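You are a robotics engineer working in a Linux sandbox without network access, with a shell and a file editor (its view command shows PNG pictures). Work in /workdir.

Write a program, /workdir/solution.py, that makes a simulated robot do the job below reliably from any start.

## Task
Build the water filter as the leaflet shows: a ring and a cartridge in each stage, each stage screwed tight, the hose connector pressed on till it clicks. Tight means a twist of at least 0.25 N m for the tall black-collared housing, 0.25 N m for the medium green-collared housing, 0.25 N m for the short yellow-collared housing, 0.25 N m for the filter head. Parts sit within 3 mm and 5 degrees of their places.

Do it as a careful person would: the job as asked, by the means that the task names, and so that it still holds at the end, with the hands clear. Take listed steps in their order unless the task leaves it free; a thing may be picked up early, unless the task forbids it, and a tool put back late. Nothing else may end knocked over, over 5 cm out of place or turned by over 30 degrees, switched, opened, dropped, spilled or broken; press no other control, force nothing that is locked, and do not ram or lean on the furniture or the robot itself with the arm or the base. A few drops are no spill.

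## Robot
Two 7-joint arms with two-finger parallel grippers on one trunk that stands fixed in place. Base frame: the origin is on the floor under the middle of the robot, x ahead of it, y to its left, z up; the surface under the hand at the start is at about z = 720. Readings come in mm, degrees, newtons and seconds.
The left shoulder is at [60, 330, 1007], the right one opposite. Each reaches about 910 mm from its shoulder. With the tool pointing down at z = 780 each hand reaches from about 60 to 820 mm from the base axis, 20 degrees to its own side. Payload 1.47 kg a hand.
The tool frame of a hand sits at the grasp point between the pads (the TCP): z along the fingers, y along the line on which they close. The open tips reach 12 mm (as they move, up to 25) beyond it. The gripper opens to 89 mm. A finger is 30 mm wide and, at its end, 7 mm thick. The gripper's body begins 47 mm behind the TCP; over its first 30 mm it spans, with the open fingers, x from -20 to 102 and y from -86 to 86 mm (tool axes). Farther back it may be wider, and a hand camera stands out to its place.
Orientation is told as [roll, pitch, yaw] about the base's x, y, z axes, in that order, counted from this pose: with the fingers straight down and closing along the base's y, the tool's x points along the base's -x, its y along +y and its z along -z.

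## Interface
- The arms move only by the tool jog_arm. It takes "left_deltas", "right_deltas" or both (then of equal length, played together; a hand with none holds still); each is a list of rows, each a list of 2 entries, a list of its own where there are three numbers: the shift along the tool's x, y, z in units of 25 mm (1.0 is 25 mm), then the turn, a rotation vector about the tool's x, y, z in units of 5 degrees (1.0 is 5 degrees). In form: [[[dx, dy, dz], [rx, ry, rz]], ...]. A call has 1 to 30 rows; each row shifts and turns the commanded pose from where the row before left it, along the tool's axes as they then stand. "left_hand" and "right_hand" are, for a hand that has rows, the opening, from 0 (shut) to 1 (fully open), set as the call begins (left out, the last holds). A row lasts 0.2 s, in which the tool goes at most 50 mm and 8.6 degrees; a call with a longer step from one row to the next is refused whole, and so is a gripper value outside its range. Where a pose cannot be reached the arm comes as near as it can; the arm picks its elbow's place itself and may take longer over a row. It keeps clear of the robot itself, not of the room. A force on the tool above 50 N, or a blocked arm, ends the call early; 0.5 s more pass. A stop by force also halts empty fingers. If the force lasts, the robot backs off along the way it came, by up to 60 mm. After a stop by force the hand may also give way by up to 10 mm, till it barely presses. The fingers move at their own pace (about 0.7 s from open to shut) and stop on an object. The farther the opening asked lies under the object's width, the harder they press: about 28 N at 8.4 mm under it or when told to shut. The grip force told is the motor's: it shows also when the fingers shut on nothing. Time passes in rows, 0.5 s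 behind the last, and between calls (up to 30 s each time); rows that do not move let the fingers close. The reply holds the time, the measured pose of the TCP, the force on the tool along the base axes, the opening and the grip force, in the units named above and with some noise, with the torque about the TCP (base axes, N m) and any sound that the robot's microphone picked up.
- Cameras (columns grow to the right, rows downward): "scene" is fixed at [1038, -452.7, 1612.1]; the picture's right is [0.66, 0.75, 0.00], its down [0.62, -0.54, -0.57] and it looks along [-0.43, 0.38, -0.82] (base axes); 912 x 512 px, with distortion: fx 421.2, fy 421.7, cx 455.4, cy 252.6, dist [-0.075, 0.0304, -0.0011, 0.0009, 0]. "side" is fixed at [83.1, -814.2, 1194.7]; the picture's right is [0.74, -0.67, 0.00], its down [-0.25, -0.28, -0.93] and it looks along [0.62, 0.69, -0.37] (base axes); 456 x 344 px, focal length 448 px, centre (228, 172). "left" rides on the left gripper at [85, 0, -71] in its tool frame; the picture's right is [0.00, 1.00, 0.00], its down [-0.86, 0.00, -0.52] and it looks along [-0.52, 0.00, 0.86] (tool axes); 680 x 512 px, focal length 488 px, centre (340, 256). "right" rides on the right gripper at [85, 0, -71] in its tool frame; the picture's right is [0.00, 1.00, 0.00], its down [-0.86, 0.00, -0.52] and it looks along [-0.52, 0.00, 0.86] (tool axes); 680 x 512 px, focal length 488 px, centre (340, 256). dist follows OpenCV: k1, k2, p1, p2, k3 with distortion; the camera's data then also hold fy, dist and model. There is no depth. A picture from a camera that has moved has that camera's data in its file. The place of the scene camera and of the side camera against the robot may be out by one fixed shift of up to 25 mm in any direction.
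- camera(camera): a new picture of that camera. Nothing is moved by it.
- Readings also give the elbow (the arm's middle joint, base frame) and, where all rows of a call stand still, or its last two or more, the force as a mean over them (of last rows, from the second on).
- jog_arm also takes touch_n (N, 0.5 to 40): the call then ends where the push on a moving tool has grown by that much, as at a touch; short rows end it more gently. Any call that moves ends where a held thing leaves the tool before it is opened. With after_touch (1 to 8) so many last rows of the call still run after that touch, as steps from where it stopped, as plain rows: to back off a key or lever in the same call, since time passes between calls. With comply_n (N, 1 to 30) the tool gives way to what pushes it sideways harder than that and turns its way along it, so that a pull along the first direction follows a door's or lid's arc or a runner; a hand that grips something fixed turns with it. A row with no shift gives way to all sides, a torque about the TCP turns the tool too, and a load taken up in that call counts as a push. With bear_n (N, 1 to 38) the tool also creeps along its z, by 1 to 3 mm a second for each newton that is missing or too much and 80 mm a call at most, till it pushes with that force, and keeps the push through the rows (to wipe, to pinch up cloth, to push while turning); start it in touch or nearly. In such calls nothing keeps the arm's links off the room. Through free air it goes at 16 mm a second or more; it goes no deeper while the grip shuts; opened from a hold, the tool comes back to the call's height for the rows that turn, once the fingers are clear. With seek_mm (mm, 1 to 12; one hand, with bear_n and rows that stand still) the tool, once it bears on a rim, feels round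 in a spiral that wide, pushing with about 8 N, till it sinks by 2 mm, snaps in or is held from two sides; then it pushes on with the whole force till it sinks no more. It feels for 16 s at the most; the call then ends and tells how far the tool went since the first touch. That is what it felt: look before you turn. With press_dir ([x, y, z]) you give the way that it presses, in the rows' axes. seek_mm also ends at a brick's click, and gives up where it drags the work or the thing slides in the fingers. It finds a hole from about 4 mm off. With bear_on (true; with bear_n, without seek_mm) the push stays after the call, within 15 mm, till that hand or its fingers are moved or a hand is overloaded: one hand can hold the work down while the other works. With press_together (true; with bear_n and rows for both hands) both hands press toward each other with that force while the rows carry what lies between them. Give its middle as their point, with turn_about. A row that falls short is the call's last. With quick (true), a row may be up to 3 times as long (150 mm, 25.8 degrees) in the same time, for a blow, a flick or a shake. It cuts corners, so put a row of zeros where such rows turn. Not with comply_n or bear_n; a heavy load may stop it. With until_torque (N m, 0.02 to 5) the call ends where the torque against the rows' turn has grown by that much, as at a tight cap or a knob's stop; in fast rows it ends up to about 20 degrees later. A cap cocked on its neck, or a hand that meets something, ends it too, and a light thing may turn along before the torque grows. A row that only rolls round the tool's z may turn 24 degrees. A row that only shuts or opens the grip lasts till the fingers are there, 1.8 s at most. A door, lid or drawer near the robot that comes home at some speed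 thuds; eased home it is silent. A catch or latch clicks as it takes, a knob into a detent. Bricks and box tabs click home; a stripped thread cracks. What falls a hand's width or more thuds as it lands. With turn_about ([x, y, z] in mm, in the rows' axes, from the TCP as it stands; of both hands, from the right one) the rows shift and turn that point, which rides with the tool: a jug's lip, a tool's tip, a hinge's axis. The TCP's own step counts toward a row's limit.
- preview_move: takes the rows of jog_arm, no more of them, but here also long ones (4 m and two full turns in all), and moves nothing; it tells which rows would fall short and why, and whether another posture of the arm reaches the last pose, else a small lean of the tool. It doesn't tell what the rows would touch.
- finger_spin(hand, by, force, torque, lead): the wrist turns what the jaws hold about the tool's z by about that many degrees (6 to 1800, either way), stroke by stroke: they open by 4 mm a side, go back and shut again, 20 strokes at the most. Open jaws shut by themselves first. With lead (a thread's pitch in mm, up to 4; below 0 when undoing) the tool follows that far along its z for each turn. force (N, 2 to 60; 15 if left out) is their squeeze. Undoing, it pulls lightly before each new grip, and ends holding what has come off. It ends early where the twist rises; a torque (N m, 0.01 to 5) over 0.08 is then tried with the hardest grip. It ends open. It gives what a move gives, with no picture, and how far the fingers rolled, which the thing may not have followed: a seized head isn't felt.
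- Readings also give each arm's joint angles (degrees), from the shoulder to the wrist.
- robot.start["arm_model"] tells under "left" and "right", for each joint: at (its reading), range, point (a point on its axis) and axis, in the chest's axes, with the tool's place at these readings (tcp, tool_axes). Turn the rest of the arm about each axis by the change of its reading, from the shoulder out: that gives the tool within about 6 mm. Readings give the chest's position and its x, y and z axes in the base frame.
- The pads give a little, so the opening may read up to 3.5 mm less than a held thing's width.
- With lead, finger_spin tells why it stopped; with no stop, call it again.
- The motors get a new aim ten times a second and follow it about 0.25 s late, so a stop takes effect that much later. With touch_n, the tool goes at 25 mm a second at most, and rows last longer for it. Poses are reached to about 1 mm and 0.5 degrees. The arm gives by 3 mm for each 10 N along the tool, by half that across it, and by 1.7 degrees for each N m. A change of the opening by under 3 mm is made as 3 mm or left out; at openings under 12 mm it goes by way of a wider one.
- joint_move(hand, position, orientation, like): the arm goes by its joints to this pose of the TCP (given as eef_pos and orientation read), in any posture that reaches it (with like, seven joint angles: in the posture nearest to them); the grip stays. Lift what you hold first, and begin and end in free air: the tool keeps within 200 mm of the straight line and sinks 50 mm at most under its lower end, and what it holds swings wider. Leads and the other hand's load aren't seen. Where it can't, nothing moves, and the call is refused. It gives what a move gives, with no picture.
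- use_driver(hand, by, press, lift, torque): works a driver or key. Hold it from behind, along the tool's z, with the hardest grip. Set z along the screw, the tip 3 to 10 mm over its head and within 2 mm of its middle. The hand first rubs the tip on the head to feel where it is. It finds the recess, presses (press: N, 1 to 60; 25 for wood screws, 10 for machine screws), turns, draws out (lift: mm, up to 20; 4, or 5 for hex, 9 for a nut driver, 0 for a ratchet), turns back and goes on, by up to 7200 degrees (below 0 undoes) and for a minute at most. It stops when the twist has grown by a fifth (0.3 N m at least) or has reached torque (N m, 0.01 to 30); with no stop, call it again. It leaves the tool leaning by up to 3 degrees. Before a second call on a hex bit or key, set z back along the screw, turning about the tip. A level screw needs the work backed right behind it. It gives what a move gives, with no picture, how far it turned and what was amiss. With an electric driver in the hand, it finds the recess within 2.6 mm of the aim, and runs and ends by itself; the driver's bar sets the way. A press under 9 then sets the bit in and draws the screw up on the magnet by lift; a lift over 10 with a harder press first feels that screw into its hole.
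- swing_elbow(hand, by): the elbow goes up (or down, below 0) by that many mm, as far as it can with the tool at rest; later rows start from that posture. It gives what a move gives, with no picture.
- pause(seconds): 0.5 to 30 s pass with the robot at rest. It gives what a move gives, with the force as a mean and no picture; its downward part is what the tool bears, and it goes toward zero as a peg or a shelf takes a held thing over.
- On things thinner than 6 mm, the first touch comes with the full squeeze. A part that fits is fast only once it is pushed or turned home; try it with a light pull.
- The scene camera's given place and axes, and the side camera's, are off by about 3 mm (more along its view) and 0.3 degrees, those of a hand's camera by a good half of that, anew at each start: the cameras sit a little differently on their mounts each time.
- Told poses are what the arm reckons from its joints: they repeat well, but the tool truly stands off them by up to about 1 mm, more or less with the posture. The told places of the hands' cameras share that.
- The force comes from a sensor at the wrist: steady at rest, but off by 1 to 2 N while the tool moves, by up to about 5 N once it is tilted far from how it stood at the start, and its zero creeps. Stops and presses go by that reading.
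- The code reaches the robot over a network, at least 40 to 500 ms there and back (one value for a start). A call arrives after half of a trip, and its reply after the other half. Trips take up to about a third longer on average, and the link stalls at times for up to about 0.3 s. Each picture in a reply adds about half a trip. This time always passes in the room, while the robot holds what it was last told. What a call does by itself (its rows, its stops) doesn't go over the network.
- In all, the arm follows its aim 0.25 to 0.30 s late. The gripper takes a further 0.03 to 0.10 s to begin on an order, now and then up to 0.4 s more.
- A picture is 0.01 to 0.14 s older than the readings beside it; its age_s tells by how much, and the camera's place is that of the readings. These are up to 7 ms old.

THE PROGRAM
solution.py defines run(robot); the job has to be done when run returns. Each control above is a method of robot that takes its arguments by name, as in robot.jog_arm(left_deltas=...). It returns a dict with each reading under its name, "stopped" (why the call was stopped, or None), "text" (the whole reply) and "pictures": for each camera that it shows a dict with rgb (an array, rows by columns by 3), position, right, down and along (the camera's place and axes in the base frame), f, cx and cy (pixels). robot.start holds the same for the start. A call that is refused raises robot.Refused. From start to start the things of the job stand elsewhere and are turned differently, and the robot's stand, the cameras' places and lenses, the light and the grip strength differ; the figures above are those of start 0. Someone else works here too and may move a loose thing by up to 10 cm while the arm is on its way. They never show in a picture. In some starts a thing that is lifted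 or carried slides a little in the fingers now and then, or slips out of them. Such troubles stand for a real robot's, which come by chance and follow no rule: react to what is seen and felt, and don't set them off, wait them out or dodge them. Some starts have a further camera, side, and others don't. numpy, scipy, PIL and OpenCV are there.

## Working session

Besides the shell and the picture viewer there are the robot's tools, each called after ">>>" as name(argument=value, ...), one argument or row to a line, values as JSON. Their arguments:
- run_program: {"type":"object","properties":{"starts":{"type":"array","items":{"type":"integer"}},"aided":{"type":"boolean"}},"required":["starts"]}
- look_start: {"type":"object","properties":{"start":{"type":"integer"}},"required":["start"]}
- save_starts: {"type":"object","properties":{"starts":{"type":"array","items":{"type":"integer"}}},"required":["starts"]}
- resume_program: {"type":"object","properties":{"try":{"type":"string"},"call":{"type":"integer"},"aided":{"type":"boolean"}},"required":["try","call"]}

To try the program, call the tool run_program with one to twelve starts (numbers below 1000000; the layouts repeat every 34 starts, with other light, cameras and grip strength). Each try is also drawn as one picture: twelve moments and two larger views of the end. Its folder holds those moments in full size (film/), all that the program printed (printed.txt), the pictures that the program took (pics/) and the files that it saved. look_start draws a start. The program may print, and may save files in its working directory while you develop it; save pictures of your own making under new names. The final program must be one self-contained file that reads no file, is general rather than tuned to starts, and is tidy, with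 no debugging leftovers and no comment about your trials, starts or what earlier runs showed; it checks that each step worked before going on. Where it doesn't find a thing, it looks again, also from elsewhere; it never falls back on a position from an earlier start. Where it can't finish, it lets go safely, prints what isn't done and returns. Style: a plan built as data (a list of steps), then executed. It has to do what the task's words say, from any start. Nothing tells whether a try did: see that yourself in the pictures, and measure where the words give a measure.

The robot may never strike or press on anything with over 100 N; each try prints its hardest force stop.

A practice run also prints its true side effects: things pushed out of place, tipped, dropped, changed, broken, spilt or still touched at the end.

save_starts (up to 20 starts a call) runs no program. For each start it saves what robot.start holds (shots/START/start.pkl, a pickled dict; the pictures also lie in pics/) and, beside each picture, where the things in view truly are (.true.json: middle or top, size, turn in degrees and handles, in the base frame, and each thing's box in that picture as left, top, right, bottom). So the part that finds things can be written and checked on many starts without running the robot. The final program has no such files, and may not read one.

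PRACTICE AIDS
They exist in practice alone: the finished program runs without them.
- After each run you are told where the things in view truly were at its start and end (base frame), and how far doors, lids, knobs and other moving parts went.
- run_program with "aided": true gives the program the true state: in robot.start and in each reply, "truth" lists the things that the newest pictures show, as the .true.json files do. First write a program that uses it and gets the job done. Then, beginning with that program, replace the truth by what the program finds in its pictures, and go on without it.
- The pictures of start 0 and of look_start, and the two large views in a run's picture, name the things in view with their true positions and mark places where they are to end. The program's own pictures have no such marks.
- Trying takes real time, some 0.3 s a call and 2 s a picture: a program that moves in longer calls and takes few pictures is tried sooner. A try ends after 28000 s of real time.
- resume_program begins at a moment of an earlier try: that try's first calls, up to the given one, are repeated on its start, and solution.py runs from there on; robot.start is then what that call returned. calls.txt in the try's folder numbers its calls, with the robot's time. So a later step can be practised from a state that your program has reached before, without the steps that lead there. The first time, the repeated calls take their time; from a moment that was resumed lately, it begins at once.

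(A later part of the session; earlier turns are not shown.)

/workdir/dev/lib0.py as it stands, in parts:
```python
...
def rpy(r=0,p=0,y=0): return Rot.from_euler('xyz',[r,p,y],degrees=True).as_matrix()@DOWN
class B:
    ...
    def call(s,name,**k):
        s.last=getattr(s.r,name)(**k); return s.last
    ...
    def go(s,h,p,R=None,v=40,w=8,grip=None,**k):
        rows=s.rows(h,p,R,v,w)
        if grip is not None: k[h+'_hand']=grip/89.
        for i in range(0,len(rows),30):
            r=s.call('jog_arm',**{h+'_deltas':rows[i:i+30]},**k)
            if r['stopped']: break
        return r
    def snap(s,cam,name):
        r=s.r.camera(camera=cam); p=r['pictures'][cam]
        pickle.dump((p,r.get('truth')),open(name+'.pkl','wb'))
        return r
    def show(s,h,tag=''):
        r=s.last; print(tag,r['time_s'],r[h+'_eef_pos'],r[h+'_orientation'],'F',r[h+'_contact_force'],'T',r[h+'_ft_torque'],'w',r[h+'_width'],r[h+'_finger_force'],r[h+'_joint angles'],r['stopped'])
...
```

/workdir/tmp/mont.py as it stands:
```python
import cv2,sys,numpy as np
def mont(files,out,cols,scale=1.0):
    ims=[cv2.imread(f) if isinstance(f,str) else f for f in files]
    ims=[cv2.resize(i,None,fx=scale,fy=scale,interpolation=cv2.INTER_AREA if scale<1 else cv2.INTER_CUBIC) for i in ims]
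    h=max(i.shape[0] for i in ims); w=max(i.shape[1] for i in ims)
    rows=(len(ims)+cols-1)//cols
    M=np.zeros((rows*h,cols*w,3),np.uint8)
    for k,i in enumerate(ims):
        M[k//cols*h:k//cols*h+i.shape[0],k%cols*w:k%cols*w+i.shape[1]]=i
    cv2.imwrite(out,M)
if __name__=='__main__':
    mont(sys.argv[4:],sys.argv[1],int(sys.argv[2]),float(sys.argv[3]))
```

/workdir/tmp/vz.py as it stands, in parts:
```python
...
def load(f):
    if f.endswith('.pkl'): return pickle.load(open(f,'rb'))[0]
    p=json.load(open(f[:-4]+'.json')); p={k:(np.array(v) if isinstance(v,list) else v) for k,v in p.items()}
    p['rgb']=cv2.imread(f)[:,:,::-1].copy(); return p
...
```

View /workdir/tmp/m.png

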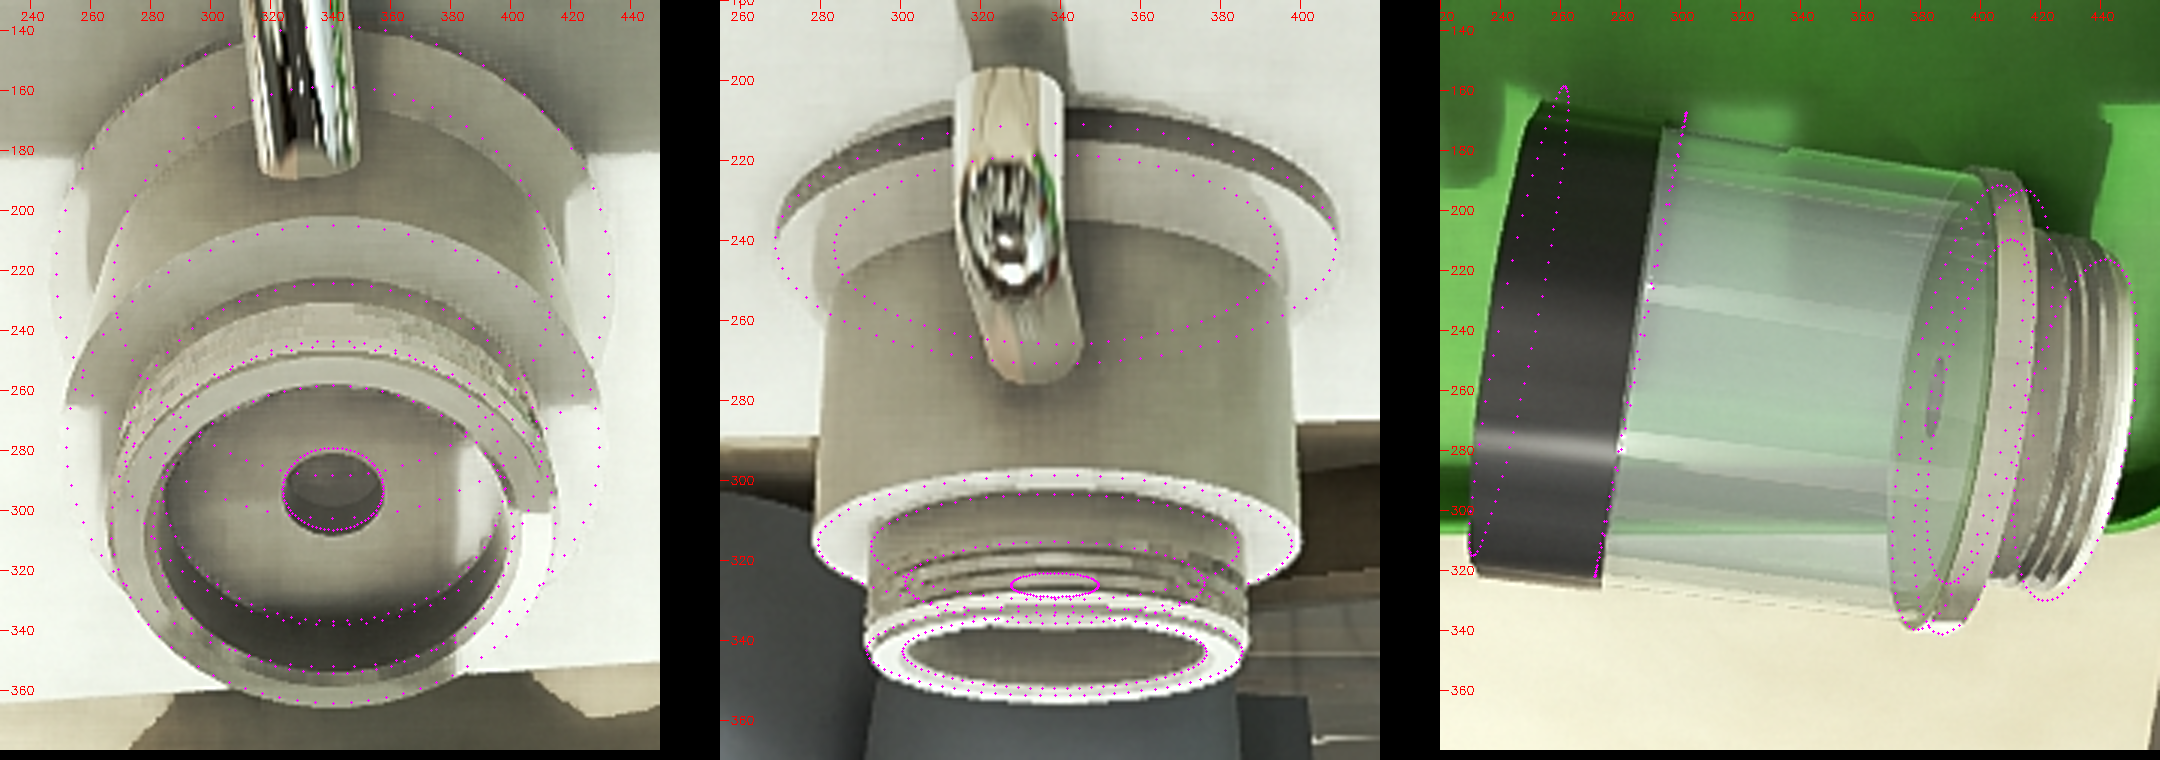

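```bash
cd /workdir
cat >> dev/lib0.py <<'E'
def tip(w): return 12+np.sqrt(55**2-((w-18)/2)**2)-42.04
Z=[[0,0,0],[0,0,0]]
def grip(b,h,w,n=3): return b.call('jog_arm',**{h+'_deltas':[Z]*n,h+'_hand':w/89.})
def tr(r,name): return [t for t in r['truth'] if name in t['name']]
def ptr(r,*names):
    for n in names:
        for t in tr(r,n): print('   TRUE',t['name'],t['centre'],t.get('yaw'),t.get('tilt'),t.get('foot_top_z'))
def extra(r):
    print('   X',{k:v for k,v in r.items() if k not in('text','pictures','truth','chest position','chest axes') and not k.startswith(('left_','right_'))})
E
cat > dev/e2.py <<'E'
def run(robot):
    b=B(robot); S=robot.start
    f=np.array(tr(S,'foot')[0]['centre']); print(f)
    ring=max(tr(S,'ring'),key=lambda t:t['centre'][1]-t['centre'][0])['centre']
    h='right'
    b.go(h,[ring[0],ring[1],850],rpy(0,0,90),grip=66); b.show(h)
    z=734+tip(54)
    b.go(h,[ring[0],ring[1],z],rpy(0,0,90),v=20); b.show(h); b.snap(h,'r0')
    for w in (58,54,51):
        grip(b,h,w); b.show(h,'grip%d'%w); b.snap(h,'r%d'%w)
    b.go(h,[ring[0],ring[1],850],rpy(0,0,90),v=20); b.show(h); ptr(b.snap(h,'r1'),'ring')
    b.go(h,[f[0],f[1],830],rpy(0,0,90)); b.show(h); ptr(b.snap(h,'r2'),'ring')
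    b.go(h,[f[0],f[1],773+tip(54)],rpy(0,0,90),v=4,touch_n=4); b.show(h); extra(b.last); ptr(b.snap(h,'r3'),'ring')
    grip(b,h,66)
    b.go(h,[f[0],f[1],860],rpy(0,0,90)); b.show(h); ptr(b.snap(h,'r4'),'ring')
    c=tr(S,'carbon')[0]['centre']
    b.go(h,[c[0],c[1],860],rpy(0,0,0),grip=50)
    z=776.5-14+tip(32)
    b.go(h,[c[0],c[1],z],rpy(0,0,0),v=20); b.show(h)
    grip(b,h,26); b.show(h,'gripc')
    b.go(h,[c[0],c[1],880],rpy(0,0,0),v=20); b.show(h); ptr(b.snap(h,'c1'),'carbon')
    b.go(h,[f[0],f[1],z+66],rpy(0,0,0),v=20); b.show(h); ptr(b.snap(h,'c2'),'carbon')
    b.go(h,[f[0],f[1],z+40],rpy(0,0,0),v=2,touch_n=4); b.show(h); extra(b.last); ptr(b.snap(h,'c3'),'carbon')
    b.call('jog_arm',right_deltas=[Z]*5,bear_n=8); b.show(h); extra(b.last); ptr(b.snap(h,'c4'),'carbon')
    grip(b,h,50)
    b.go(h,[f[0],f[1],900],rpy(0,0,0)); b.show(h); ptr(b.snap(h,'c5'),'carbon','foot')
    b.go(h,[500,-250,950],rpy(0,0,45))
    h='left'
    c=tr(S,'tall')[0]['centre']; R=rpy(0,0,45)
    b.go(h,[c[0],c[1],880],R,grip=75)
    z=791-28+tip(54)
    b.go(h,[c[0],c[1],z],R,v=20); b.show(h)
    grip(b,h,45); b.show(h,'griph')
    b.go(h,[c[0],c[1],z+120],R,v=20); b.show(h); ptr(b.snap(h,'h1'),'tall')
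    b.go(h,[f[0],f[1],z+115],R,v=20); b.show(h); ptr(b.snap(h,'h2'),'tall')
    b.go(h,[f[0],f[1],z+70],R,v=5,touch_n=4); b.show(h); extra(b.last); ptr(b.snap(h,'h3'),'tall')
    b.go(h,[f[0],f[1],z+45],R,v=2,touch_n=4); b.show(h); extra(b.last); ptr(b.snap(h,'h4'),'tall')
    b.call('jog_arm',left_deltas=[Z]*5,bear_n=8); b.show(h); extra(b.last); ptr(b.snap(h,'h5'),'tall','foot')
    for i in range(2):
        b.call('finger_spin',hand=h,by=720,lead=3,torque=0.35); b.show(h); extra(b.last); ptr(b.snap(h,'h6%d'%i),'tall','foot')
    print(b.last['text'])
E
cat dev/lib0.py dev/e2.py > solution.py
```

```text
(no output)
```

>>> run_program(
  starts=[32],
  aided=true,
)

```text
start 32: the program ran to its end; ended at 160 s after 53 calls; force stops 0; side effects: none; picture: runs/004_start32/film.png
truly, at the start (base frame, mm): filter foot middle [634.0, 70.0, 752.0], turned -95.0 degrees; sealing ring middle [558.0, -164.0, 739.0], turned -90.0 degrees; carbon cartridge middle [694.0, -90.0, 753.0], turned -90.0 degrees; sealing ring middle [557.0, -242.0, 739.0], turned -90.0 degrees; zeolite cartridge middle [624.0, -89.0, 749.0], turned -90.0 degrees; sealing ring middle [636.0, -164.0, 739.0], turned -90.0 degrees; felt cartridge middle [554.0, -89.0, 745.0], turned -90.0 degrees; sealing ring middle [635.0, -242.0, 739.0], turned -90.0 degrees; mesh cartridge middle [702.0, -165.0, 739.0], turned -90.0 degrees; tall black-collared housing middle [682.0, 326.0, 757.0], turned -90.0 degrees; medium green-collared housing middle [682.0, 234.0, 753.0], turned -90.0 degrees; short yellow-collared housing middle [578.0, 326.0, 749.0], turned -90.0 degrees; filter head middle [556.0, 240.0, 747.0], turned 114.0 degrees; hose connector middle [701.0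, -243.0, 752.0], turned -90.0 degrees; cartridge board middle [624.0, -169.0, 728.0], turned -90.0 degrees; blue t-shirt middle [463.0, -456.0, 765.0], its own corners (two of the hem, then the upper outer ends) [[563.0, -500.0, 722.0], [530.0, -481.0, 721.0], [560.0, -416.0, 750.0], [560.0, -431.0, 724.0]], the middle of its top edge [405.0, -434.0, 798.0], 12% lying open
truly, at the end (base frame, mm): filter foot middle [634.0, 70.0, 752.0], turned -101.0 degrees; sealing ring middle [558.0, -164.0, 739.0], turned -90.0 degrees; carbon cartridge middle [657.0, -67.0, 745.0], turned -3.0 degrees; sealing ring middle [557.0, -242.0, 739.0], turned -90.0 degrees; zeolite cartridge middle [624.0, -89.0, 749.0], turned -90.0 degrees; sealing ring middle [636.0, -164.0, 739.0], turned -90.0 degrees; felt cartridge middle [554.0, -89.0, 745.0], turned -90.0 degrees; sealing ring middle [635.0, -242.0, 739.0], turned -90.0 degrees; mesh cartridge middle [702.0, -165.0, 739.0], turned -90.0 degrees; tall black-collared housing middle [634.0, 70.0, 809.0], turned -96.0 degrees; medium green-collared housing middle [682.0, 234.0, 753.0], turned -90.0 degrees; short yellow-collared housing middle [578.0, 326.0, 749.0], turned -90.0 degrees; filter head middle [556.0, 240.0, 747.0], turned 114.0 degrees; hose connector middle [701.0, -243.0, 752.0], turned -90.0 degrees; green housing tray middle [630.0, 280.0, 728.0], turned -90.0 degrees; grey cloth middle [886.0, 65.0, 827.0], its own corners [[982.0, 206.0, 838.0], [921.0, 9.0, 825.0], [926.0, -119.0, 726.0], [799.0, 130.0, 760.0]], 20% lying open
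 the commanded pose now lies on the row's line, as far along as the tool got", 'time_s': 70.8, "left joints allow a turn about the tool's z of": [70.0, -310.0], 'stopped in row 9 (left hand)': "the force on the tool changed by as much as was asked; the commanded pose now lies on the row's line, as far along as the tool got"}
   TRUE tall black-collared housing [634.0, 70.0, 815.0] -90.0 0 [781.0, 848.0]
 73.1 [634.2, 70.1, 841.2] [0.2, -0.2, 45.0] F [-3.8, 1.6, 7.9] T [0.07, 0.19, 0.0] w 52.8 27.4 [38.9, 40.1, -19.5, 83.2, 14.2, 59.3, -118.7] None
   X {'stopped': None, 'time_s': 73.1, "left joints allow a turn about the tool's z of": [70.0, -310.0]}
   TRUE tall black-collared housing [634.0, 70.0, 815.0] -90.0 0 [781.0, 848.0]
   TRUE filter foot [634.0, 70.0, 752.0] -95.0 0 [720.0, 785.0]
 123.7 [633.0, 69.0, 837.2] [0.0, 0.0, 44.8] F [0.1, 0.0, 0.3] T [0.0, 0.0, 0.0] w 66.3 0.0 [12.6, 39.6, 15.9, 84.0, -11.9, 58.1, -103.8] None
   X {'stopped': None, 'time_s': 123.7, 'fingers rolled': 720.0, 'strokes': 5}
   TRUE tall black-collared housing [634.0, 70.0, 811.0] -90.0 0 [777.0, 844.0]
   TRUE filter foot [634.0, 70.0, 752.0] -95.0 0 [720.0, 785.0]
 159.3 [633.6, 69.6, 835.6] [0.6, -0.2, 95.9] F [-0.1, 0.0, -0.2] T [0.0, -0.02, 0.0] w 66.3 0.0 [15.6, 39.8, 11.8, 83.0, -8.7, 58.7, -54.8] the twist at the wrist rose to the torque asked for
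   X {'stopped': 'the twist at the wrist rose to the torque asked for', 'time_s': 159.3, 'fingers rolled': 344.0, 'strokes': 4}
   TRUE tall black-collared housing [634.0, 70.0, 809.0] -96.0 0 [775.0, 842.0]
   TRUE filter foot [634.0, 70.0, 752.0] -101.0 0 [720.0, 785.0]
time_s: 159.3
left_eef_pos: [633.6, 69.6, 835.6]
left_orientation: [0.6, -0.2, 95.9]
left_contact_force: [-0.1, 0.0, -0.2]
left_mean force: [-0.08, -0.07, -0.15]
left_ft_torque: [0.0, -0.02, 0.0]
left_width: 66.3
left_finger_force: 0.0
left_joint angles: [15.6, 39.8, 11.8, 83.0, -8.7, 58.7, -54.8]
left_elbow: [276.0, 259.1, 1199.1]
right_eef_pos: [499.5, -249.6, 949.4]
right_orientation: [0.0, -0.3, 45.0]
right_contact_force: [0.1, -0.4, 0.0]
right_mean force: [0.18, -0.31, -0.02]
right_ft_torque: [0.07, 0.01, 0.01]
right_width: 50.1
right_finger_force: 0.1
right_joint angles: [118.7, -81.6, -65.9, 117.0, -70.9, 106.8, -164.6]
right_elbow: [240.1, -558.9, 1071.0]
chest position: [0.2, 0.0, 1006.6]
chest axes: [[1.0, 0.0, 0.0], [0.0, 1.0, 0.0], [0.0, 0.0, 1.0]]
fingers rolled: 344.0
strokes: 4
stopped: the twist at the wrist rose to the torque asked for
```

```bash
cd /workdir; D=$(ls -d runs/* | tail -1); echo $D; head -c 5500 $D/printed.txt
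```

```text
runs/004_start32
[634.  70. 752.]
 2.8 [522.1, -162.4, 901.9] [-0.1, 0.0, 63.9] F [-0.1, -0.3, -0.1] T [0.04, -0.02, 0.01] w 66.0 0.1 [136.6, -93.0, -67.3, 111.3, -84.4, 112.2, -175.5] None
 3.8 [522.3, -162.8, 899.6] [0.1, 0.0, 63.9] F [0.1, -0.2, -0.1] T [0.04, 0.02, 0.0] w 66.0 0.1 [140.8, -102.1, -60.9, 111.2, -91.4, 121.3, -175.4] None
grip58 6.0 [522.5, -163.1, 899.8] [0.1, 0.1, 63.9] F [0.1, -0.1, -0.2] T [0.01, 0.02, 0.0] w 57.9 0.1 [140.8, -102.0, -60.9, 111.2, -91.4, 121.3, -175.4] None
grip54 7.8 [522.5, -163.1, 899.8] [0.1, 0.1, 63.9] F [0.2, -0.1, -0.1] T [0.02, 0.03, 0.01] w 54.0 0.1 [140.8, -102.0, -60.9, 111.2, -91.4, 121.3, -175.4] None
grip51 9.7 [522.5, -163.1, 899.8] [0.1, 0.1, 63.9] F [0.1, -0.2, -0.2] T [0.05, 0.01, 0.0] w 50.7 0.1 [140.8, -102.0, -60.9, 111.2, -91.4, 121.3, -175.4] None
 11.2 [522.5, -163.1, 899.8] [0.1, 0.1, 63.9] F [0.0, -0.3, 0.1] T [0.05, 0.0, 0.0] w 50.7 0.1 [140.8, -102.0, -60.9, 111.2, -91.4, 121.3, -175.4] None
   TRUE sealing ring [558.0, -164.0, 739.0] -90.0 0 [737.0, 740.0]
   TRUE sealing ring [557.0, -242.0, 739.0] -90.0 0 [737.0, 740.0]
   TRUE sealing ring [636.0, -164.0, 739.0] -90.0 0 [737.0, 740.0]
   TRUE sealing ring [635.0, -242.0, 739.0] -90.0 0 [737.0, 740.0]
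 12.6 [523.3, -161.9, 897.6] [0.1, 0.1, 63.9] F [0.1, -0.3, 0.1] T [0.04, 0.02, 0.0] w 50.7 0.1 [140.9, -102.1, -61.2, 111.1, -91.6, 121.1, -175.4] None
   TRUE sealing ring [558.0, -164.0, 739.0] -90.0 0 [737.0, 740.0]
   TRUE sealing ring [557.0, -242.0, 739.0] -90.0 0 [737.0, 740.0]
   TRUE sealing ring [636.0, -164.0, 739.0] -90.0 0 [737.0, 740.0]
   TRUE sealing ring [635.0, -242.0, 739.0] -90.0 0 [737.0, 740.0]
 22.4 [552.3, -138.0, 845.6] [3.1, 2.4, 60.4] F [-0.2, -0.3, 0.1] T [0.05, -0.02, 0.0] w 50.7 0.1 [143.6, -96.7, -72.3, 102.0, -89.5, 110.9, -175.2] None
   X {'stopped': None, 'time_s': 22.4, 'right hand out of reach, approached as far as the arm can': 'row 2 (row 2: joint 7 at its end (1 is at the shoulder); short by 3.0 mm and 0.0 degrees)', "right joints allow a turn about the tool's z of": [350.0, 0.0]}
   TRUE sealing ring [558.0, -164.0, 739.0] -90.0 0 [737.0, 740.0]
   TRUE sealing ring [557.0, -242.0, 739.0] -90.0 0 [737.0, 740.0]
   TRUE sealing ring [636.0, -164.0, 739.0] -90.0 0 [737.0, 740.0]
   TRUE sealing ring [635.0, -242.0, 739.0] -90.0 0 [737.0, 740.0]
 25.5 [553.3, -137.5, 844.6] [3.1, 2.4, 60.4] F [0.2, -0.4, 0.4] T [0.05, 0.02, 0.01] w 66.0 0.0 [143.3, -95.3, -73.4, 101.8, -88.5, 109.5, -175.3] None
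   TRUE sealing ring [558.0, -164.0, 739.0] -90.0 0 [737.0, 740.0]
   TRUE sealing ring [557.0, -242.0, 739.0] -90.0 0 [737.0, 740.0]
   TRUE sealing ring [636.0, -164.0, 739.0] -90.0 0 [737.0, 740.0]
   TRUE sealing ring [635.0, -242.0, 739.0] -90.0 0 [737.0, 740.0]
 30.3 [695.0, -90.6, 786.5] [-0.2, 0.0, 0.2] F [0.2, -0.2, 0.1] T [0.03, 0.02, 0.0] w 50.1 0.1 [167.1, -93.6, -79.0, 61.4, -98.6, 98.0, -132.7] None
gripc 32.1 [694.7, -89.7, 786.6] [-0.2, 0.0, 0.2] F [-0.2, 0.1, 0.0] T [-0.01, -0.02, 0.0] w 32.1 16.6 [167.1, -93.6, -79.1, 61.4, -98.6, 98.0, -132.6] None
 33.9 [694.8, -90.5, 880.6] [-0.1, 0.0, -0.3] F [0.0, -0.2, -0.3] T [0.03, 0.01, 0.0] w 32.1 16.8 [169.9, -84.6, -76.3, 55.9, -93.3, 104.4, -133.6] None
   TRUE carbon cartridge [693.0, -90.0, 846.0] -91.0 0 [823.0, 870.0]
 36.4 [667.3, -21.1, 868.5] [0.0, -0.4, -0.3] F [0.0, -0.3, -0.4] T [0.02, -0.02, 0.0] w 32.1 16.2 [175.1, -77.0, -93.0, 56.7, -77.8, 94.4, -127.8] None
   TRUE carbon cartridge [667.0, -21.0, 835.0] -91.0 1 [811.0, 859.0]
 41.0 [663.4, -12.2, 861.7] [0.5, -0.2, -0.8] F [-0.3, -0.3, -0.3] T [0.04, -0.05, 0.0] w 32.1 16.4 [175.6, -80.1, -88.5, 56.9, -82.4, 96.1, -126.1] None
   X {'stopped': None, 'time_s': 41.0, 'right hand out of reach, approached as far as the arm can': 'row 3 (row 3: joint 1 at its end (1 is at the shoulder); short by 3.0 mm and 0.0 degrees)', "right joints allow a turn about the tool's z of": [300.0, -50.0]}
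   TRUE carbon cartridge [663.0, -12.0, 828.0] -91.0 1 [804.0, 852.0]
 43.2 [663.8, -12.1, 844.4] [0.4, -0.2, -0.9] F [-0.2, -0.3, -0.3] T [0.04, -0.03, 0.01] w 32.1 16.3 [175.1, -81.5, -89.4, 58.0, -83.0, 94.6, -125.7] None
   X {'stopped': None, 'time_s': 43.2, "right joints allow a turn about the tool's z of": [300.0, -50.0]}
   TRUE carbon cartridge [663.0, -12.0, 811.0] -91.0 1 [787.0, 835.0]
 46.6 [661.9, -7.3, 848.2] [0.5, -0.3, -0.9] F [-0.2, -0.2, 0.0] T [0.02, -0.04, 0.0] w 50.1 0.0 [175.7, -81.1, -89.3, 57.6, -82.8, 94.8, -125.4] None
   TRUE carbon cartridge [657.0, -67.0, 745.0] -3.0 90 [726.0, 764.0]
   TRUE filter foot [634.0, 70.0, 752.0] -95.0 0 [720.0, 785.0]
 56.3 [681.7, 326.3, 784.1] [0.1, 0.0, 44.9] F [0.2, 0.0, 0.2] T [-0.01, 0.03, 0.0] w 74.7 0.0 [17.3, 43.9, -21.8, 87.9, 19.0, 51.9, -145.8] None
griph 58.1 [681.7, 326.3, 784.1] [0.1, 0.0, 44.9] F [0.1, -0.3, 0.1] T [0.06, 0.03, 0.0] w 52.8 27.9 [17.3, 43.9, -21.8, 87.9, 18.9, 52.0, -145.8] None
 60.4 [681.7, 326.4, 905.6] [0.1, 0.0, 45.0] F [0.1, 0.2, -0.7] T [-0.02, 0.01, 0.0] w 52.8 28.1 [18.8, 35.0, -25.1, 81.8, 15.3, 66.6, -143.4] None
   TRUE tall black-collared housing [682.0, 326.0, 879.0] -90.0 0 [845.0, 913.0]
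 64.5 [634.2, 70.3, 900.2] [-0.3, 0.0, 45.1] F [0.2, 0.5, -0.3] T [-0.07, 0.02, 0.0] w 52.8 27.8 [39.7, 36.3, -21.4, 79.8, 13.8, 66.2, -118.3] None
   TRUE tall black-collared housing [634.0, 69.0, 874.0] -90.0 0 [840.0, 907.0]
 67.7 [633.6, 69.8, 855.2] [-0.3, 0.0, 45.0] F [0.1, 0.2, -0.5] T [-0.02, 0.02, -0.01] w 52.8 27.8 [39.2, 38.7, -20.0, 83.2, 14.4, 60.3, -118.8] No
```

```bash
cd /workdir
cat > dev/a_base.py <<'E'
"""Builds the water filter of the leaflet with two arms and their hand cameras.

Lengths are in mm, angles in degrees, forces in N and torques in N m.
"""
from dataclasses import dataclass, field, replace

import cv2
import numpy as np
from scipy.ndimage import map_coordinates, maximum_filter
from scipy.spatial.transform import Rotation

# ---------------------------------------------------------------- geometry

UP = np.array([0.0, 0.0, 1.0])
FINGERS_DOWN = np.diag([-1.0, 1.0, -1.0])
TABLE = 720.0


class Trouble(Exception):
    """A step did not work out."""


def unit(v):
    v = np.asarray(v, float)
    return v / np.maximum(np.linalg.norm(v, axis=-1, keepdims=True), 1e-9)


def length(v):
    return float(np.linalg.norm(v))


def turn(axis, degrees):
    return Rotation.from_rotvec(unit(axis) * degrees, degrees=True).as_matrix()


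def rotvec(matrix):
    return Rotation.from_matrix(matrix).as_rotvec(degrees=True)


def angle(a, b):
    return float(np.degrees(np.arccos(np.clip(unit(a) @ unit(b), -1, 1))))


def across(axis):
    """Two unit vectors at right angles to the axis and to each other."""
    u = unit(np.cross([0.0, 1.0, 0.0] if abs(axis[2]) > 0.7 else UP, axis))
    return u, np.cross(axis, u)


def swing(a, b):
    """The shortest rotation that takes direction a to direction b."""
    axis = np.cross(a, b)
    return turn(axis if length(axis) > 1e-6 else across(a)[0], angle(a, b))


def heading(degrees):
    return np.array([np.cos(np.radians(degrees)), np.sin(np.radians(degrees)), 0.0])


def bearing(v):
    return float(np.degrees(np.arctan2(v[1], v[0])))


def at_height(point, z):
    return np.array([point[0], point[1], z], float)


def downward(yaw):
    """Tool axes with the fingers straight down; the camera looks toward heading(yaw)."""
    return turn(UP, yaw) @ FINGERS_DOWN


E
cat > dev/d_arm.py <<'E'
# -------------------------------------------------------------------- arms

FULL_OPENING = 89.0
STILL = [[0.0, 0.0, 0.0], [0.0, 0.0, 0.0]]


def tip_reach(opening):
    """How far the finger tips stand beyond the TCP at this opening."""
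    return float(np.sqrt(55.0 ** 2 - ((opening - 18.0) / 2) ** 2) - 30.0)


class Link:
    """The robot, with its latest readings."""

    def __init__(self, robot):
        self.robot = robot
        self.readings = robot.start

    def call(self, control, **arguments):
        try:
            self.readings = getattr(self.robot, control)(**arguments)
        except self.robot.Refused as refusal:
            raise Trouble(f"{control} was refused: {refusal}") from refusal
        return self.readings


class Chain:
    """Kinematics of one arm, for choosing poses that it can reach."""

    def __init__(self, start, side):
        model = start["arm_model"][side]
        origin, axes = np.array(start["chest position"]), np.array(start["chest axes"])
        self.zero = np.array(model["at"], float)
        self.low, self.high = np.array(model["range"], float).T
        self.points = np.array(model["point"]) @ axes + origin
        self.axes = unit(np.array(model["axis"]) @ axes)
        self.tcp = np.array(model["tcp"]) @ axes + origin
        self.tool = (np.array(model["tool_axes"]) @ axes).T
        self.shoulder = self.points[0]

    def forward(self, joints):
        """The tool's place and axes, and their change per radian of each joint."""
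        steps = Rotation.from_rotvec(self.axes * (joints - self.zero)[:, None], degrees=True)
        rot, shift, points, axes = np.eye(3), np.zeros(3), [], []
        for step, point, axis in zip(steps.as_matrix(), self.points, self.axes):
            points.append(rot @ point + shift)
            axes.append(rot @ axis)
            rot = rot @ step
            shift = points[-1] - rot @ point
        tcp = rot @ self.tcp + shift
        return tcp, rot @ self.tool, np.hstack([np.cross(axes, tcp - points) / 300, axes]).T

    def follow(self, joints, pos, rot):
        """Joint angles near the given ones for a pose, the last one unwrapped; or None."""
        joints = np.array(joints, float)
        low, high = self.low[:6] + [5, 5, 5, 30, 5, 5], self.high[:6] - 5
        for _ in range(40):
            tcp, tool, jacobian = self.forward(joints)
            error = np.r_[(pos - tcp) / 300, np.radians(rotvec(rot @ tool.T))]
            if length(error) < 0.003:
                return joints
            step = np.degrees(jacobian.T @ np.linalg.solve(
                jacobian @ jacobian.T + 1e-3 * np.eye(6), error))
            joints += step * min(1.0, 20 / np.abs(step).max())
            joints[:6] = np.clip(joints[:6], low, high)
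        return None

    def posture(self, pos, rot):
        """Joint angles for a pose with the elbow up and room at the wrist; or None."""
        outward = bearing(pos - 247 * rot[:, 2] - self.shoulder)
        joints = np.array([outward * np.sign(self.axes[0, 2]), 20, 0, 100, 0, 60, 0], float)
        tool = self.forward(joints)[1]
        joints = self.follow(joints, pos, swing(tool[:, 2], rot[:, 2]) @ tool)
        if joints is None:
            return None
        joints[6] += self.roll_sign * rotvec(self.forward(joints)[1].T @ rot)[2]
        joints[6] = (joints[6] + 180) % 360 - 180
        return joints if abs(joints[6]) < self.high[6] - 8 else None

    @property
    def roll_sign(self):
        return np.sign(self.axes[6] @ self.tool[:, 2])


class Arm:
    """One arm: its readings and its moves."""

    def __init__(self, link, side):
        self.link, self.side = link, side
        self.chain = Chain(link.robot.start, side)
        self.camera_error = np.zeros(6)

    def read(self, name):
        return np.array(self.link.readings[f"{self.side}_{name}"], float)

    @property
    def pos(self):
        return self.read("eef_pos")

    @property
    def rot(self):
        told = Rotation.from_euler("xyz", self.read("orientation"), degrees=True)
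        return told.as_matrix() @ FINGERS_DOWN

    @property
    def opening(self):
        return float(self.read("width"))

    def outward(self, point):
        """The bearing of a point from the shoulder."""
        return bearing(point - self.chain.shoulder)

    def jog(self, rows, opening=None, **options):
        if opening is not None:
            options[f"{self.side}_hand"] = float(np.clip(opening / FULL_OPENING, 0, 1))
        return self.link.call("jog_arm", **{f"{self.side}_deltas": rows}, **options)

    def grip(self, opening):
        self.jog([STILL] * 3, opening)

    def line(self, pos, rot, step, spin):
        """Poses along a straight line, rolling the way round that the wrist has room for."""
        pos0, rot0 = self.pos, self.rot
        lean = rotvec(swing(rot0[:, 2], rot[:, 2]))
        roll = rotvec((turn(lean, length(lean)) @ rot0).T @ rot)[2]

        def poses(count):
            return [(pos0 + (pos - pos0) * t, turn(lean, length(lean) * t) @ rot0 @ turn(UP, roll * t))
                    for t in np.linspace(0, 1, count + 1)]

        if abs(roll) + length(lean) > 10:
            joints = self.read("joint angles")
            for pose in poses(6):
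                reached = self.chain.follow(joints, *pose)
                joints = joints if reached is None else reached
            if abs(joints[6]) > 185:
                roll -= 360 * np.sign(joints[6]) * self.chain.roll_sign
        turning = np.hypot(roll, length(lean))
        return poses(int(np.ceil(max(length(pos - pos0) / step, turning / spin, 1))))

    def move(self, pos, rot=None, step=35.0, spin=8.0, opening=None, touch=None):
        """Goes straight to a pose. Returns whether a touch ended the move early."""
        rot = self.rot if rot is None else rot
        poses = self.line(pos, rot, step, spin)
        rows = [[(r0.T @ (p1 - p0) / 25).tolist(), (rotvec(r0.T @ r1) / 5).tolist()]
                for (p0, r0), (p1, r1) in zip(poses, poses[1:])]
        options = {"touch_n": touch} if touch else {}
        for first in range(0, len(rows), 28):
            stopped = self.jog(rows[first:first + 28] + [STILL] * 2, opening, **options)["stopped"]
            if stopped and touch:
                return True
            if stopped:
                raise Trouble(f"the {self.side} arm was stopped: {stopped}")
        if length(self.pos - pos) > 6 or length(rotvec(self.rot.T @ rot)) > 3:
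            raise Trouble(f"the {self.side} arm fell short of {np.round(pos)}")
        return False

    def settle(self, pos, rot=None, **options):
        """Goes to a pose and trims what is left over."""
        rot = self.rot if rot is None else rot
        for _ in range(3):
            self.move(pos, rot, **options)
            if length(self.pos - pos) < 0.35 and length(rotvec(self.rot.T @ rot)) < 0.35:
                break

    def repose(self, pos, rot):
        """Goes to a pose by the joints, ending with the elbow up."""
        joints = self.chain.posture(pos, rot)
        if joints is None:
            raise Trouble(f"the {self.side} arm cannot reach {np.round(pos)}")
        told = Rotation.from_matrix(rot @ FINGERS_DOWN).as_euler("xyz", degrees=True)
        self.link.call("joint_move", hand=self.side, position=pos.tolist(),
                       orientation=told.tolist(), like=joints.tolist())


E
cat > tmp/a.py <<'E'
import pickle,time
exec(open('dev/a_base.py').read()+open('dev/d_arm.py').read())
np.set_printoptions(precision=0,suppress=True,linewidth=200)
for s in range(34):
    S=pickle.load(open(f'shots/{s}/start.pkl','rb'))
    o=[]
    for h,sg in(('left',1),('right',-1)):
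        c=Chain(S,h)
        p,R,_=c.forward(np.array(S[h+'_joint angles']))
        o.append(f"{np.array(S[h+'_eef_pos'])} {np.array(S[h+'_orientation'])} {np.array(S[h+'_joint angles'])} f{S['pictures'][h]['f']}")
        assert length(p-S[h+'_eef_pos'])<3
        q=c.posture(np.array([400,sg*330,980.]),downward(45))
        if s<2: print(q)
    print(s,*o)
t=time.time()
for d in (690,700,710,720,760,800,830):
    print(d,[c.posture(np.array([60+d,-330,750.]),turn([0,1,0],-tl)@downward(40)) for tl in(0,15,30)])
print(time.time()-t)
E
python3 tmp/a.py
```

```text
[  -0.  -26.   -0.  140.   -0.   66. -135.]
[  0. -26.  -0. 140.   0.  66. 135.]
0 [ 410.  215. 1077.] [0. 0. 0.] [  37.  -22.  -15.  120.   -6.   82. -156.] f488.5 [ 559. -199.  975.] [ 0.  0. -0.] [ -54.   41.   88.  103.  -42.   80. -136.] f488.5
[  -0.  -26.   -0.  140.    0.   66. -135.]
[  0. -26.   0. 140.   0.  66. 135.]
1 [ 393.  365. 1043.] [0. 0. 0.] [-52. -36.  34. 130.  20.  81. 154.] f488.5 [458. -63. 990.] [0. 0. 0.] [  28.    1.    6.  112.   -0.   67. -146.] f488.5
2 [ 488.  217. 1001.] [0. 0. 0.] [ 101.  -32.  -72.  117.  -31.   76. -140.] f488.5 [ 432. -168. 1002.] [ 0.  0. -0.] [  83.  -23.  -52.  125.  -19.   71. -140.] f488.5
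3 [546. 340. 994.] [ 0. -0.  0.] [ 101.  -32.  -86.  108.  -33.   76. -156.] f488.5 [457. -70. 974.] [-0.  0.  0.] [  28.    1.    6.  115.   -0.   64. -147.] f488.5
4 [ 418.  200. 1063.] [0. 0. 0.] [  38.  -20.  -15.  120.   -5.   79. -155.] f488.5 [ 430. -171. 1062.] [ 0. -0. -0.] [  84.  -25.  -50.  116.  -19.   82. -139.] f488.5
5 [504. 431. 972.] [0. 0. 0.] [-20.  -3.   8. 119.   0.  64. 167.] f488.5 [ 463.  -23. 1028.] [ 0.  0. -0.] [  27.    6.   11.  100.   -1.   74. -142.] f488.5
6 [ 436.  155. 1036.] [0. 0. 0.] [  40.  -13.  -14.  119.   -3.   74. -152.] f488.5 [ 557. -343.  984.] [0. 0. 0.] [ 105.  -40.  -87.  106.  -40.   80. -152.] f488.5
7 [ 486.  333. 1044.] [ 0. -0.  0.] [  72.  -25.  -60.  114.  -22.   79. -162.] f488.5 [ 451. -102. 1048.] [0. 0. 0.] [  27.   -5.    3.  109.    0.   76. -150.] f488.5
8 [ 461.  386. 1060.] [-0.  0. -0.] [-77. -30.  55. 116.  24.  83. 150.] f488.5 [ 513. -577.  993.] [0. 0. 0.] [  4.  10. -35. 103.   6.  69. 147.] f488.5
9 [ 378.  102. 1073.] [0. 0. 0.] [  44.  -17.   -7.  117.   -2.   80. -142.] f488.5 [ 338. -619. 1054.] [ 0. -0. -0.] [-55. -16.   8. 118.   2.  77. 132.] f488.5
10 [ 416.  202. 1044.] [ 0.  0. -0.] [  38.  -20.  -16.  124.   -6.   76. -155.] f488.5 [ 430. -172. 1058.] [ 0. -0. -0.] [  84.  -26.  -50.  117.  -20.   81. -139.] f488.5
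11 [482. 231. 976.] [0. 0. 0.] [  93.  -26.  -70.  122.  -26.   69. -146.] f488.5 [ 443. -676. 1004.] [0. 0. 0.] [-39.   8.  -4. 102.   0.  71. 138.] f488.5
12 [478. 382. 995.] [0. 0. 0.] [-54. -14.  43. 123.  10.  68. 164.] f488.5 [ 401. -541. 1059.] [0. 0. 0.] [-50. -16.  16. 118.   4.  78. 144.] f488.5
13 [ 404.  226. 1078.] [0. 0. 0.] [  60.  -29.  -33.  121.  -16.   84. -148.] f488.5 [ 398. -544. 1056.] [0. 0. 0.] [-51. -16.  16. 118.   4.  77. 144.] f488.5
14 [490. 213. 981.] [0. 0. 0.] [  98.  -23.  -74.  119.  -24.   69. -146.] f488.5 [ 466. -648. 1005.] [0. 0. 0.] [-35.   8.  -3. 101.   0.  71. 142.] f488.5
15 [ 389.  251. 1055.] [0. 0. 0.] [  67.  -39.  -39.  127.  -23.   85. -143.] f488.5 [ 444. -131. 1061.] [0. 0. 0.] [  56.  -10.  -26.  111.   -5.   78. -149.] f488.5
16 [ 556.  304. 1011.] [0. 0. 0.] [ 111.  -45.  -82.  102.  -44.   87. -145.] f488.5 [ 420. -193. 1037.] [0. 0. 0.] [  81.  -30.  -48.  123.  -22.   79. -139.] f488.5
17 [ 392.  247. 1060.] [-0. -0. -0.] [  81.  -46.  -46.  125.  -31.   90. -134.] f488.5 [ 494. -608.  973.] [0. 0. 0.] [ -6.  10. -28. 106.   5.  66. 144.] f488.5
18 [ 423.  187. 1016.] [0. 0. 0.] [  39.  -18.  -15.  126.   -5.   71. -154.] f488.5 [ 515. -222.  976.] [ 0.  0. -0.] [ -73.   24.   96.  115.  -25.   70. -147.] f488.5
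19 [ 382.   85. 1067.] [0. 0. 0.] [  42.  -14.   -4.  116.   -1.   79. -142.] f488.5 [ 393. -246. 1078.] [-0. -0.  0.] [  76.  -40.  -42.  122.  -26.   90. -139.] f488.5
20 [470. 256. 989.] [ 0. -0.  0.] [  87.  -32.  -65.  124.  -30.   73. -145.] f488.5 [ 471. -231. 1011.] [ 0.  0. -0.] [  92.  -32.  -65.  119.  -29.   77. -142.] f488.5
21 [ 448.  117. 1013.] [0. 0. 0.] [  41.   -7.  -12.  117.   -1.   70. -150.] f488.5 [ 408. -219. 1078.] [ 0. -0.  0.] [  78.  -35.  -44.  119.  -23.   87. -139.] f488.5
22 [ 441.  139. 1016.] [ 0.  0. -0.] [  40.  -10.  -13.  120.   -2.   70. -152.] f488.5 [ 409. -217. 1036.] [0. 0. 0.] [  79.  -36.  -47.  126.  -26.   81. -138.] f488.5
23 [ 430.  171. 1066.] [ 0.  0. -0.] [  39.  -15.  -14.  116.   -4.   79. -153.] f488.5 [ 519. -310. 1035.] [ 0.  0. -0.] [ -83.   35.  105.  108.  -34.   84. -150.] f488.5
24 [ 395.  241. 1064.] [0. 0. 0.] [  36.  -27.  -16.  126.   -8.   80. -158.] f488.5 [ 382. -569. 1078.] [ 0. -0.  0.] [-47. -15.   9. 115.   2.  81. 141.] f488.5
25 [ 446.  336. 1023.] [0. 0. 0.] [-55. -27.  45. 125.  19.  76. 162.] f488.5 [ 495. -608.  999.] [ 0. -0. -0.] [ -8.   9. -26. 102.   4.  70. 145.] f488.5
26 [491. 209. 975.] [-0.  0.  0.] [ 106.  -34.  -77.  118.  -34.   74. -137.] f488.5 [ 437. -153. 1038.] [ 0. -0.  0.] [  83.  -20.  -50.  118.  -16.   76. -141.] f488.5
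27 [ 469.  260. 1021.] [-0.  0.  0.] [  74.  -23.  -55.  120.  -20.   75. -153.] f488.5 [ 383. -568. 1058.] [ 0.  0. -0.] [-43. -15.   6. 118.   2.  77. 142.] f488.5
28 [ 397.  237. 1041.] [ 0. -0.  0.] [  81.  -43.  -47.  127.  -31.   86. -135.] f488.5 [ 496. -607.  997.] [0. 0. 0.] [ -6.   9. -28. 102.   4.  70. 144.] f488.5
29 [ 468.  322. 1047.] [0. 0. 0.] [  68.  -27.  -54.  117.  -22.   80. -159.] f488.5 [ 394. -552. 1064.] [ 0.  0. -0.] [-50. -16.  14. 117.   4.  79. 143.] f488.5
30 [ 401.  232. 1046.] [ 0. -0.  0.] [  36.  -26.  -17.  128.   -7.   77. -157.] f488.5 [ 434. -160. 1010.] [0. 0. 0.] [  83.  -22.  -51.  123.  -18.   72. -141.] f488.5
31 [ 493.  362. 1013.] [0. 0. 0.] [ -89.   51.  112.  114.  -46.   90. -147.] f488.5 [ 528.  -69. 1026.] [-0.  0. -0.] [   7.   12.   25.   93.   -5.   76. -147.] f488.5
32 [ 423.  186. 1066.] [ 0.  0. -0.] [  39.  -18.  -14.  118.   -5.   79. -154.] f488.5 [ 434. -159. 1031.] [0. 0. 0.] [  83.  -22.  -50.  119.  -17.   76. -141.] f488.5
33 [ 385.  255. 1056.] [ 0. -0. -0.] [  81.  -48.  -45.  127.  -32.   91. -134.] f488.5 [ 389.  -44. 1070.] [0. 0. 0.] [  37.   -8.    4.  109.    1.   79. -140.] f488.5
690 [array([  0.,  60.,  -0.,  61.,  -0.,  59., 140.]), array([  0.,  49.,  -0.,  86.,  -0.,  30., 140.]), array([ -0.,  47.,   0., 100.,  -0.,   3., 140.])]
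700 [array([  0.,  63.,  -0.,  55.,   0.,  62., 140.]), array([  0.,  51.,  -0.,  82.,  -0.,  31., 140.]), array([ -0.,  48.,   0.,  98.,  -0.,   5., 140.])]
710 [array([  0.,  67.,  -0.,  48.,   0.,  65., 140.]), array([  0.,  53.,  -0.,  79.,  -0.,  33., 140.]), array([ -0.,  49.,   0.,  95.,  -0.,   6., 140.])]
720 [array([  0.,  73.,  -0.,  37.,   0.,  70., 140.]), array([  0.,  55.,  -0.,  75.,  -0.,  35., 140.]), array([ -0.,  51.,   0.,  91.,  -0.,   7., 140.])]
760 [None, array([  0.,  66.,  -0.,  55.,   0.,  44., 140.]), array([  0.,  58.,  -0.,  78.,   0.,  14., 140.])]
800 [None, None, array([  0.,  67.,  -0.,  60.,   0.,  23., 140.])]
830 [None, None, array([  0.,  80.,  -0.,  35.,   0.,  34., 140.])]
0.04408884048461914
```

```bash
cd /workdir; cat > dev/dbg.py <<'E'
import pickle
np.set_printoptions(precision=2,suppress=True,linewidth=200)
def tr(r,name): return [t for t in r.get('truth') or [] if name in t['name']]
def snap(a,name,*names):
    r=a.link.robot.camera(camera=a.side); p=r['pictures'][a.side]
    for n in names:
        for t in tr(r,n): print('   TRUE',name,t['name'][:12],t['centre'],t.get('yaw'),t.get('tilt'),t.get('foot_top_z'))
    return r
def show(a,tag=''):
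    r=a.link.readings; h=a.side
    x={k:v for k,v in r.items() if k not in('text','pictures','truth','chest position','chest axes','time_s') and not k.startswith(('left_','right_','stopped in')) and 'allow' not in k and v is not None}
    print(tag,r['time_s'],r[h+'_eef_pos'],r[h+'_orientation'],'F',r[h+'_contact_force'],'T',r[h+'_ft_torque'],'w',r[h+'_width'],r[h+'_finger_force'],'J3,7',r[h+'_joint angles'][2],r[h+'_joint angles'][6],str(x)[:160] if x else '')
E
cat > dev/e3.py <<'E'
def run(robot):
    link=Link(robot); S=robot.start; L=Arm(link,'left'); R=Arm(link,'right')
    A=np.array
    L.repose(A([400,400,1000.]),downward(60)); show(L); R.repose(A([420,-330,1000.]),downward(60)); show(R)
    f=A(tr(S,'foot')[0]['centre'])
    L.move(at_height(f,880),downward(30),opening=70); L.settle(at_height(f,773.5+tip_reach(42)),step=15); show(L)
    L.grip(0); show(L,'foot grip')
    L.move(L.pos+[0,0,6],step=2); show(L,'lift'); snap(L,'lift','foot')
    W=A([440,70,L.pos[2]]); L.move(W,step=20); show(L)
    L.move(W-[0,0,6],step=2); show(L); L.grip(70); L.move(W+[0,0,80]); f=A(tr(snap(L,'set','foot'),'foot')[0]['centre'])
    L.move(A([400,400,950.]),downward(60))
    rings=sorted([t['centre'] for t in tr(S,'ring')],key=lambda c:c[0]-c[1])
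    ring=rings[0]
    R.move(at_height(ring,850),downward(90),opening=66)
    R.settle(at_height(ring,734+tip_reach(54)),step=15); show(R); snap(R,'r0')
    for w in (58,54,51):
        R.grip(w); show(R,'grip%d'%w); snap(R,'r%d'%w)
    R.move(at_height(ring,830),step=15); show(R); snap(R,'r1','ring')
    R.settle(at_height(f,830),downward(90)); show(R); snap(R,'r2','ring')
    R.move(at_height(f,773+tip_reach(54)),step=3,touch=4); show(R); snap(R,'r3','ring')
    R.grip(66); R.move(at_height(f,850)); snap(R,'r4','ring')
    c=tr(S,'carbon')[0]['centre']; z=776.5-14+tip_reach(32)
    R.move(at_height(c,860),downward(40),opening=50); R.settle(at_height(c,z),step=15); R.grip(24); show(R,'gripc')
    R.move(at_height(c,880)); snap(R,'c1','carbon')
    R.move(at_height(f,880),downward(90)); R.settle(at_height(f,z+66),downward(90)); show(R); snap(R,'c2','carbon')
    R.move(at_height(f,z+40),step=2,touch=4); show(R); snap(R,'c3','carbon')
    R.jog([STILL]*5,bear_n=15); show(R); snap(R,'c4','carbon')
    R.grip(50); R.move(at_height(f,900)); snap(R,'c5','carbon','foot')
    R.move(A([420,-330,950.]),downward(60))
    c=tr(S,'tall')[0]['centre']; z=791-28+tip_reach(54)
    L.move(at_height(c,880),downward(45),opening=75); L.settle(at_height(c,z),step=15); L.grip(0); show(L,'griph')
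    L.move(at_height(c,z+120)); L.settle(at_height(f,z+115),downward(45)); snap(L,'h2','tall')
    L.move(at_height(f,z+70),step=5,touch=4); show(L)
    L.move(at_height(f,z+45),step=2,touch=4); show(L); snap(L,'h4','tall','ring')
    for k in range(4):
        L.grip(68); show(L,'open')
        room=L.read('joint angles')[6]; back=165-room
        n=int(np.ceil(back/23)); L.jog([[[0,0,0],[0,0,-back/n/5]]]*n); L.grip(0); show(L,'regrip')
        r=L.jog([[[0,0,0],[0,0,11/5]]]*30,bear_n=6,until_torque=0.15); show(L,'stroke'); snap(L,'s','tall','foot','ring')
        if r['stopped']: break
    for k in range(14):
        r=L.jog([[[0,0,0],[0,0,1/5]]]*3+[STILL]*2,bear_n=15); show(L,'creep')
        if abs(L.read('ft_torque')[2])>0.6: break
    snap(L,'s','tall','foot','ring')
    L.grip(68); L.move(L.pos+[0,0,60]); snap(L,'e','tall','foot','ring')
E
cat dev/a_base.py dev/d_arm.py dev/dbg.py dev/e3.py > solution.py
```

```text
(no output)
```

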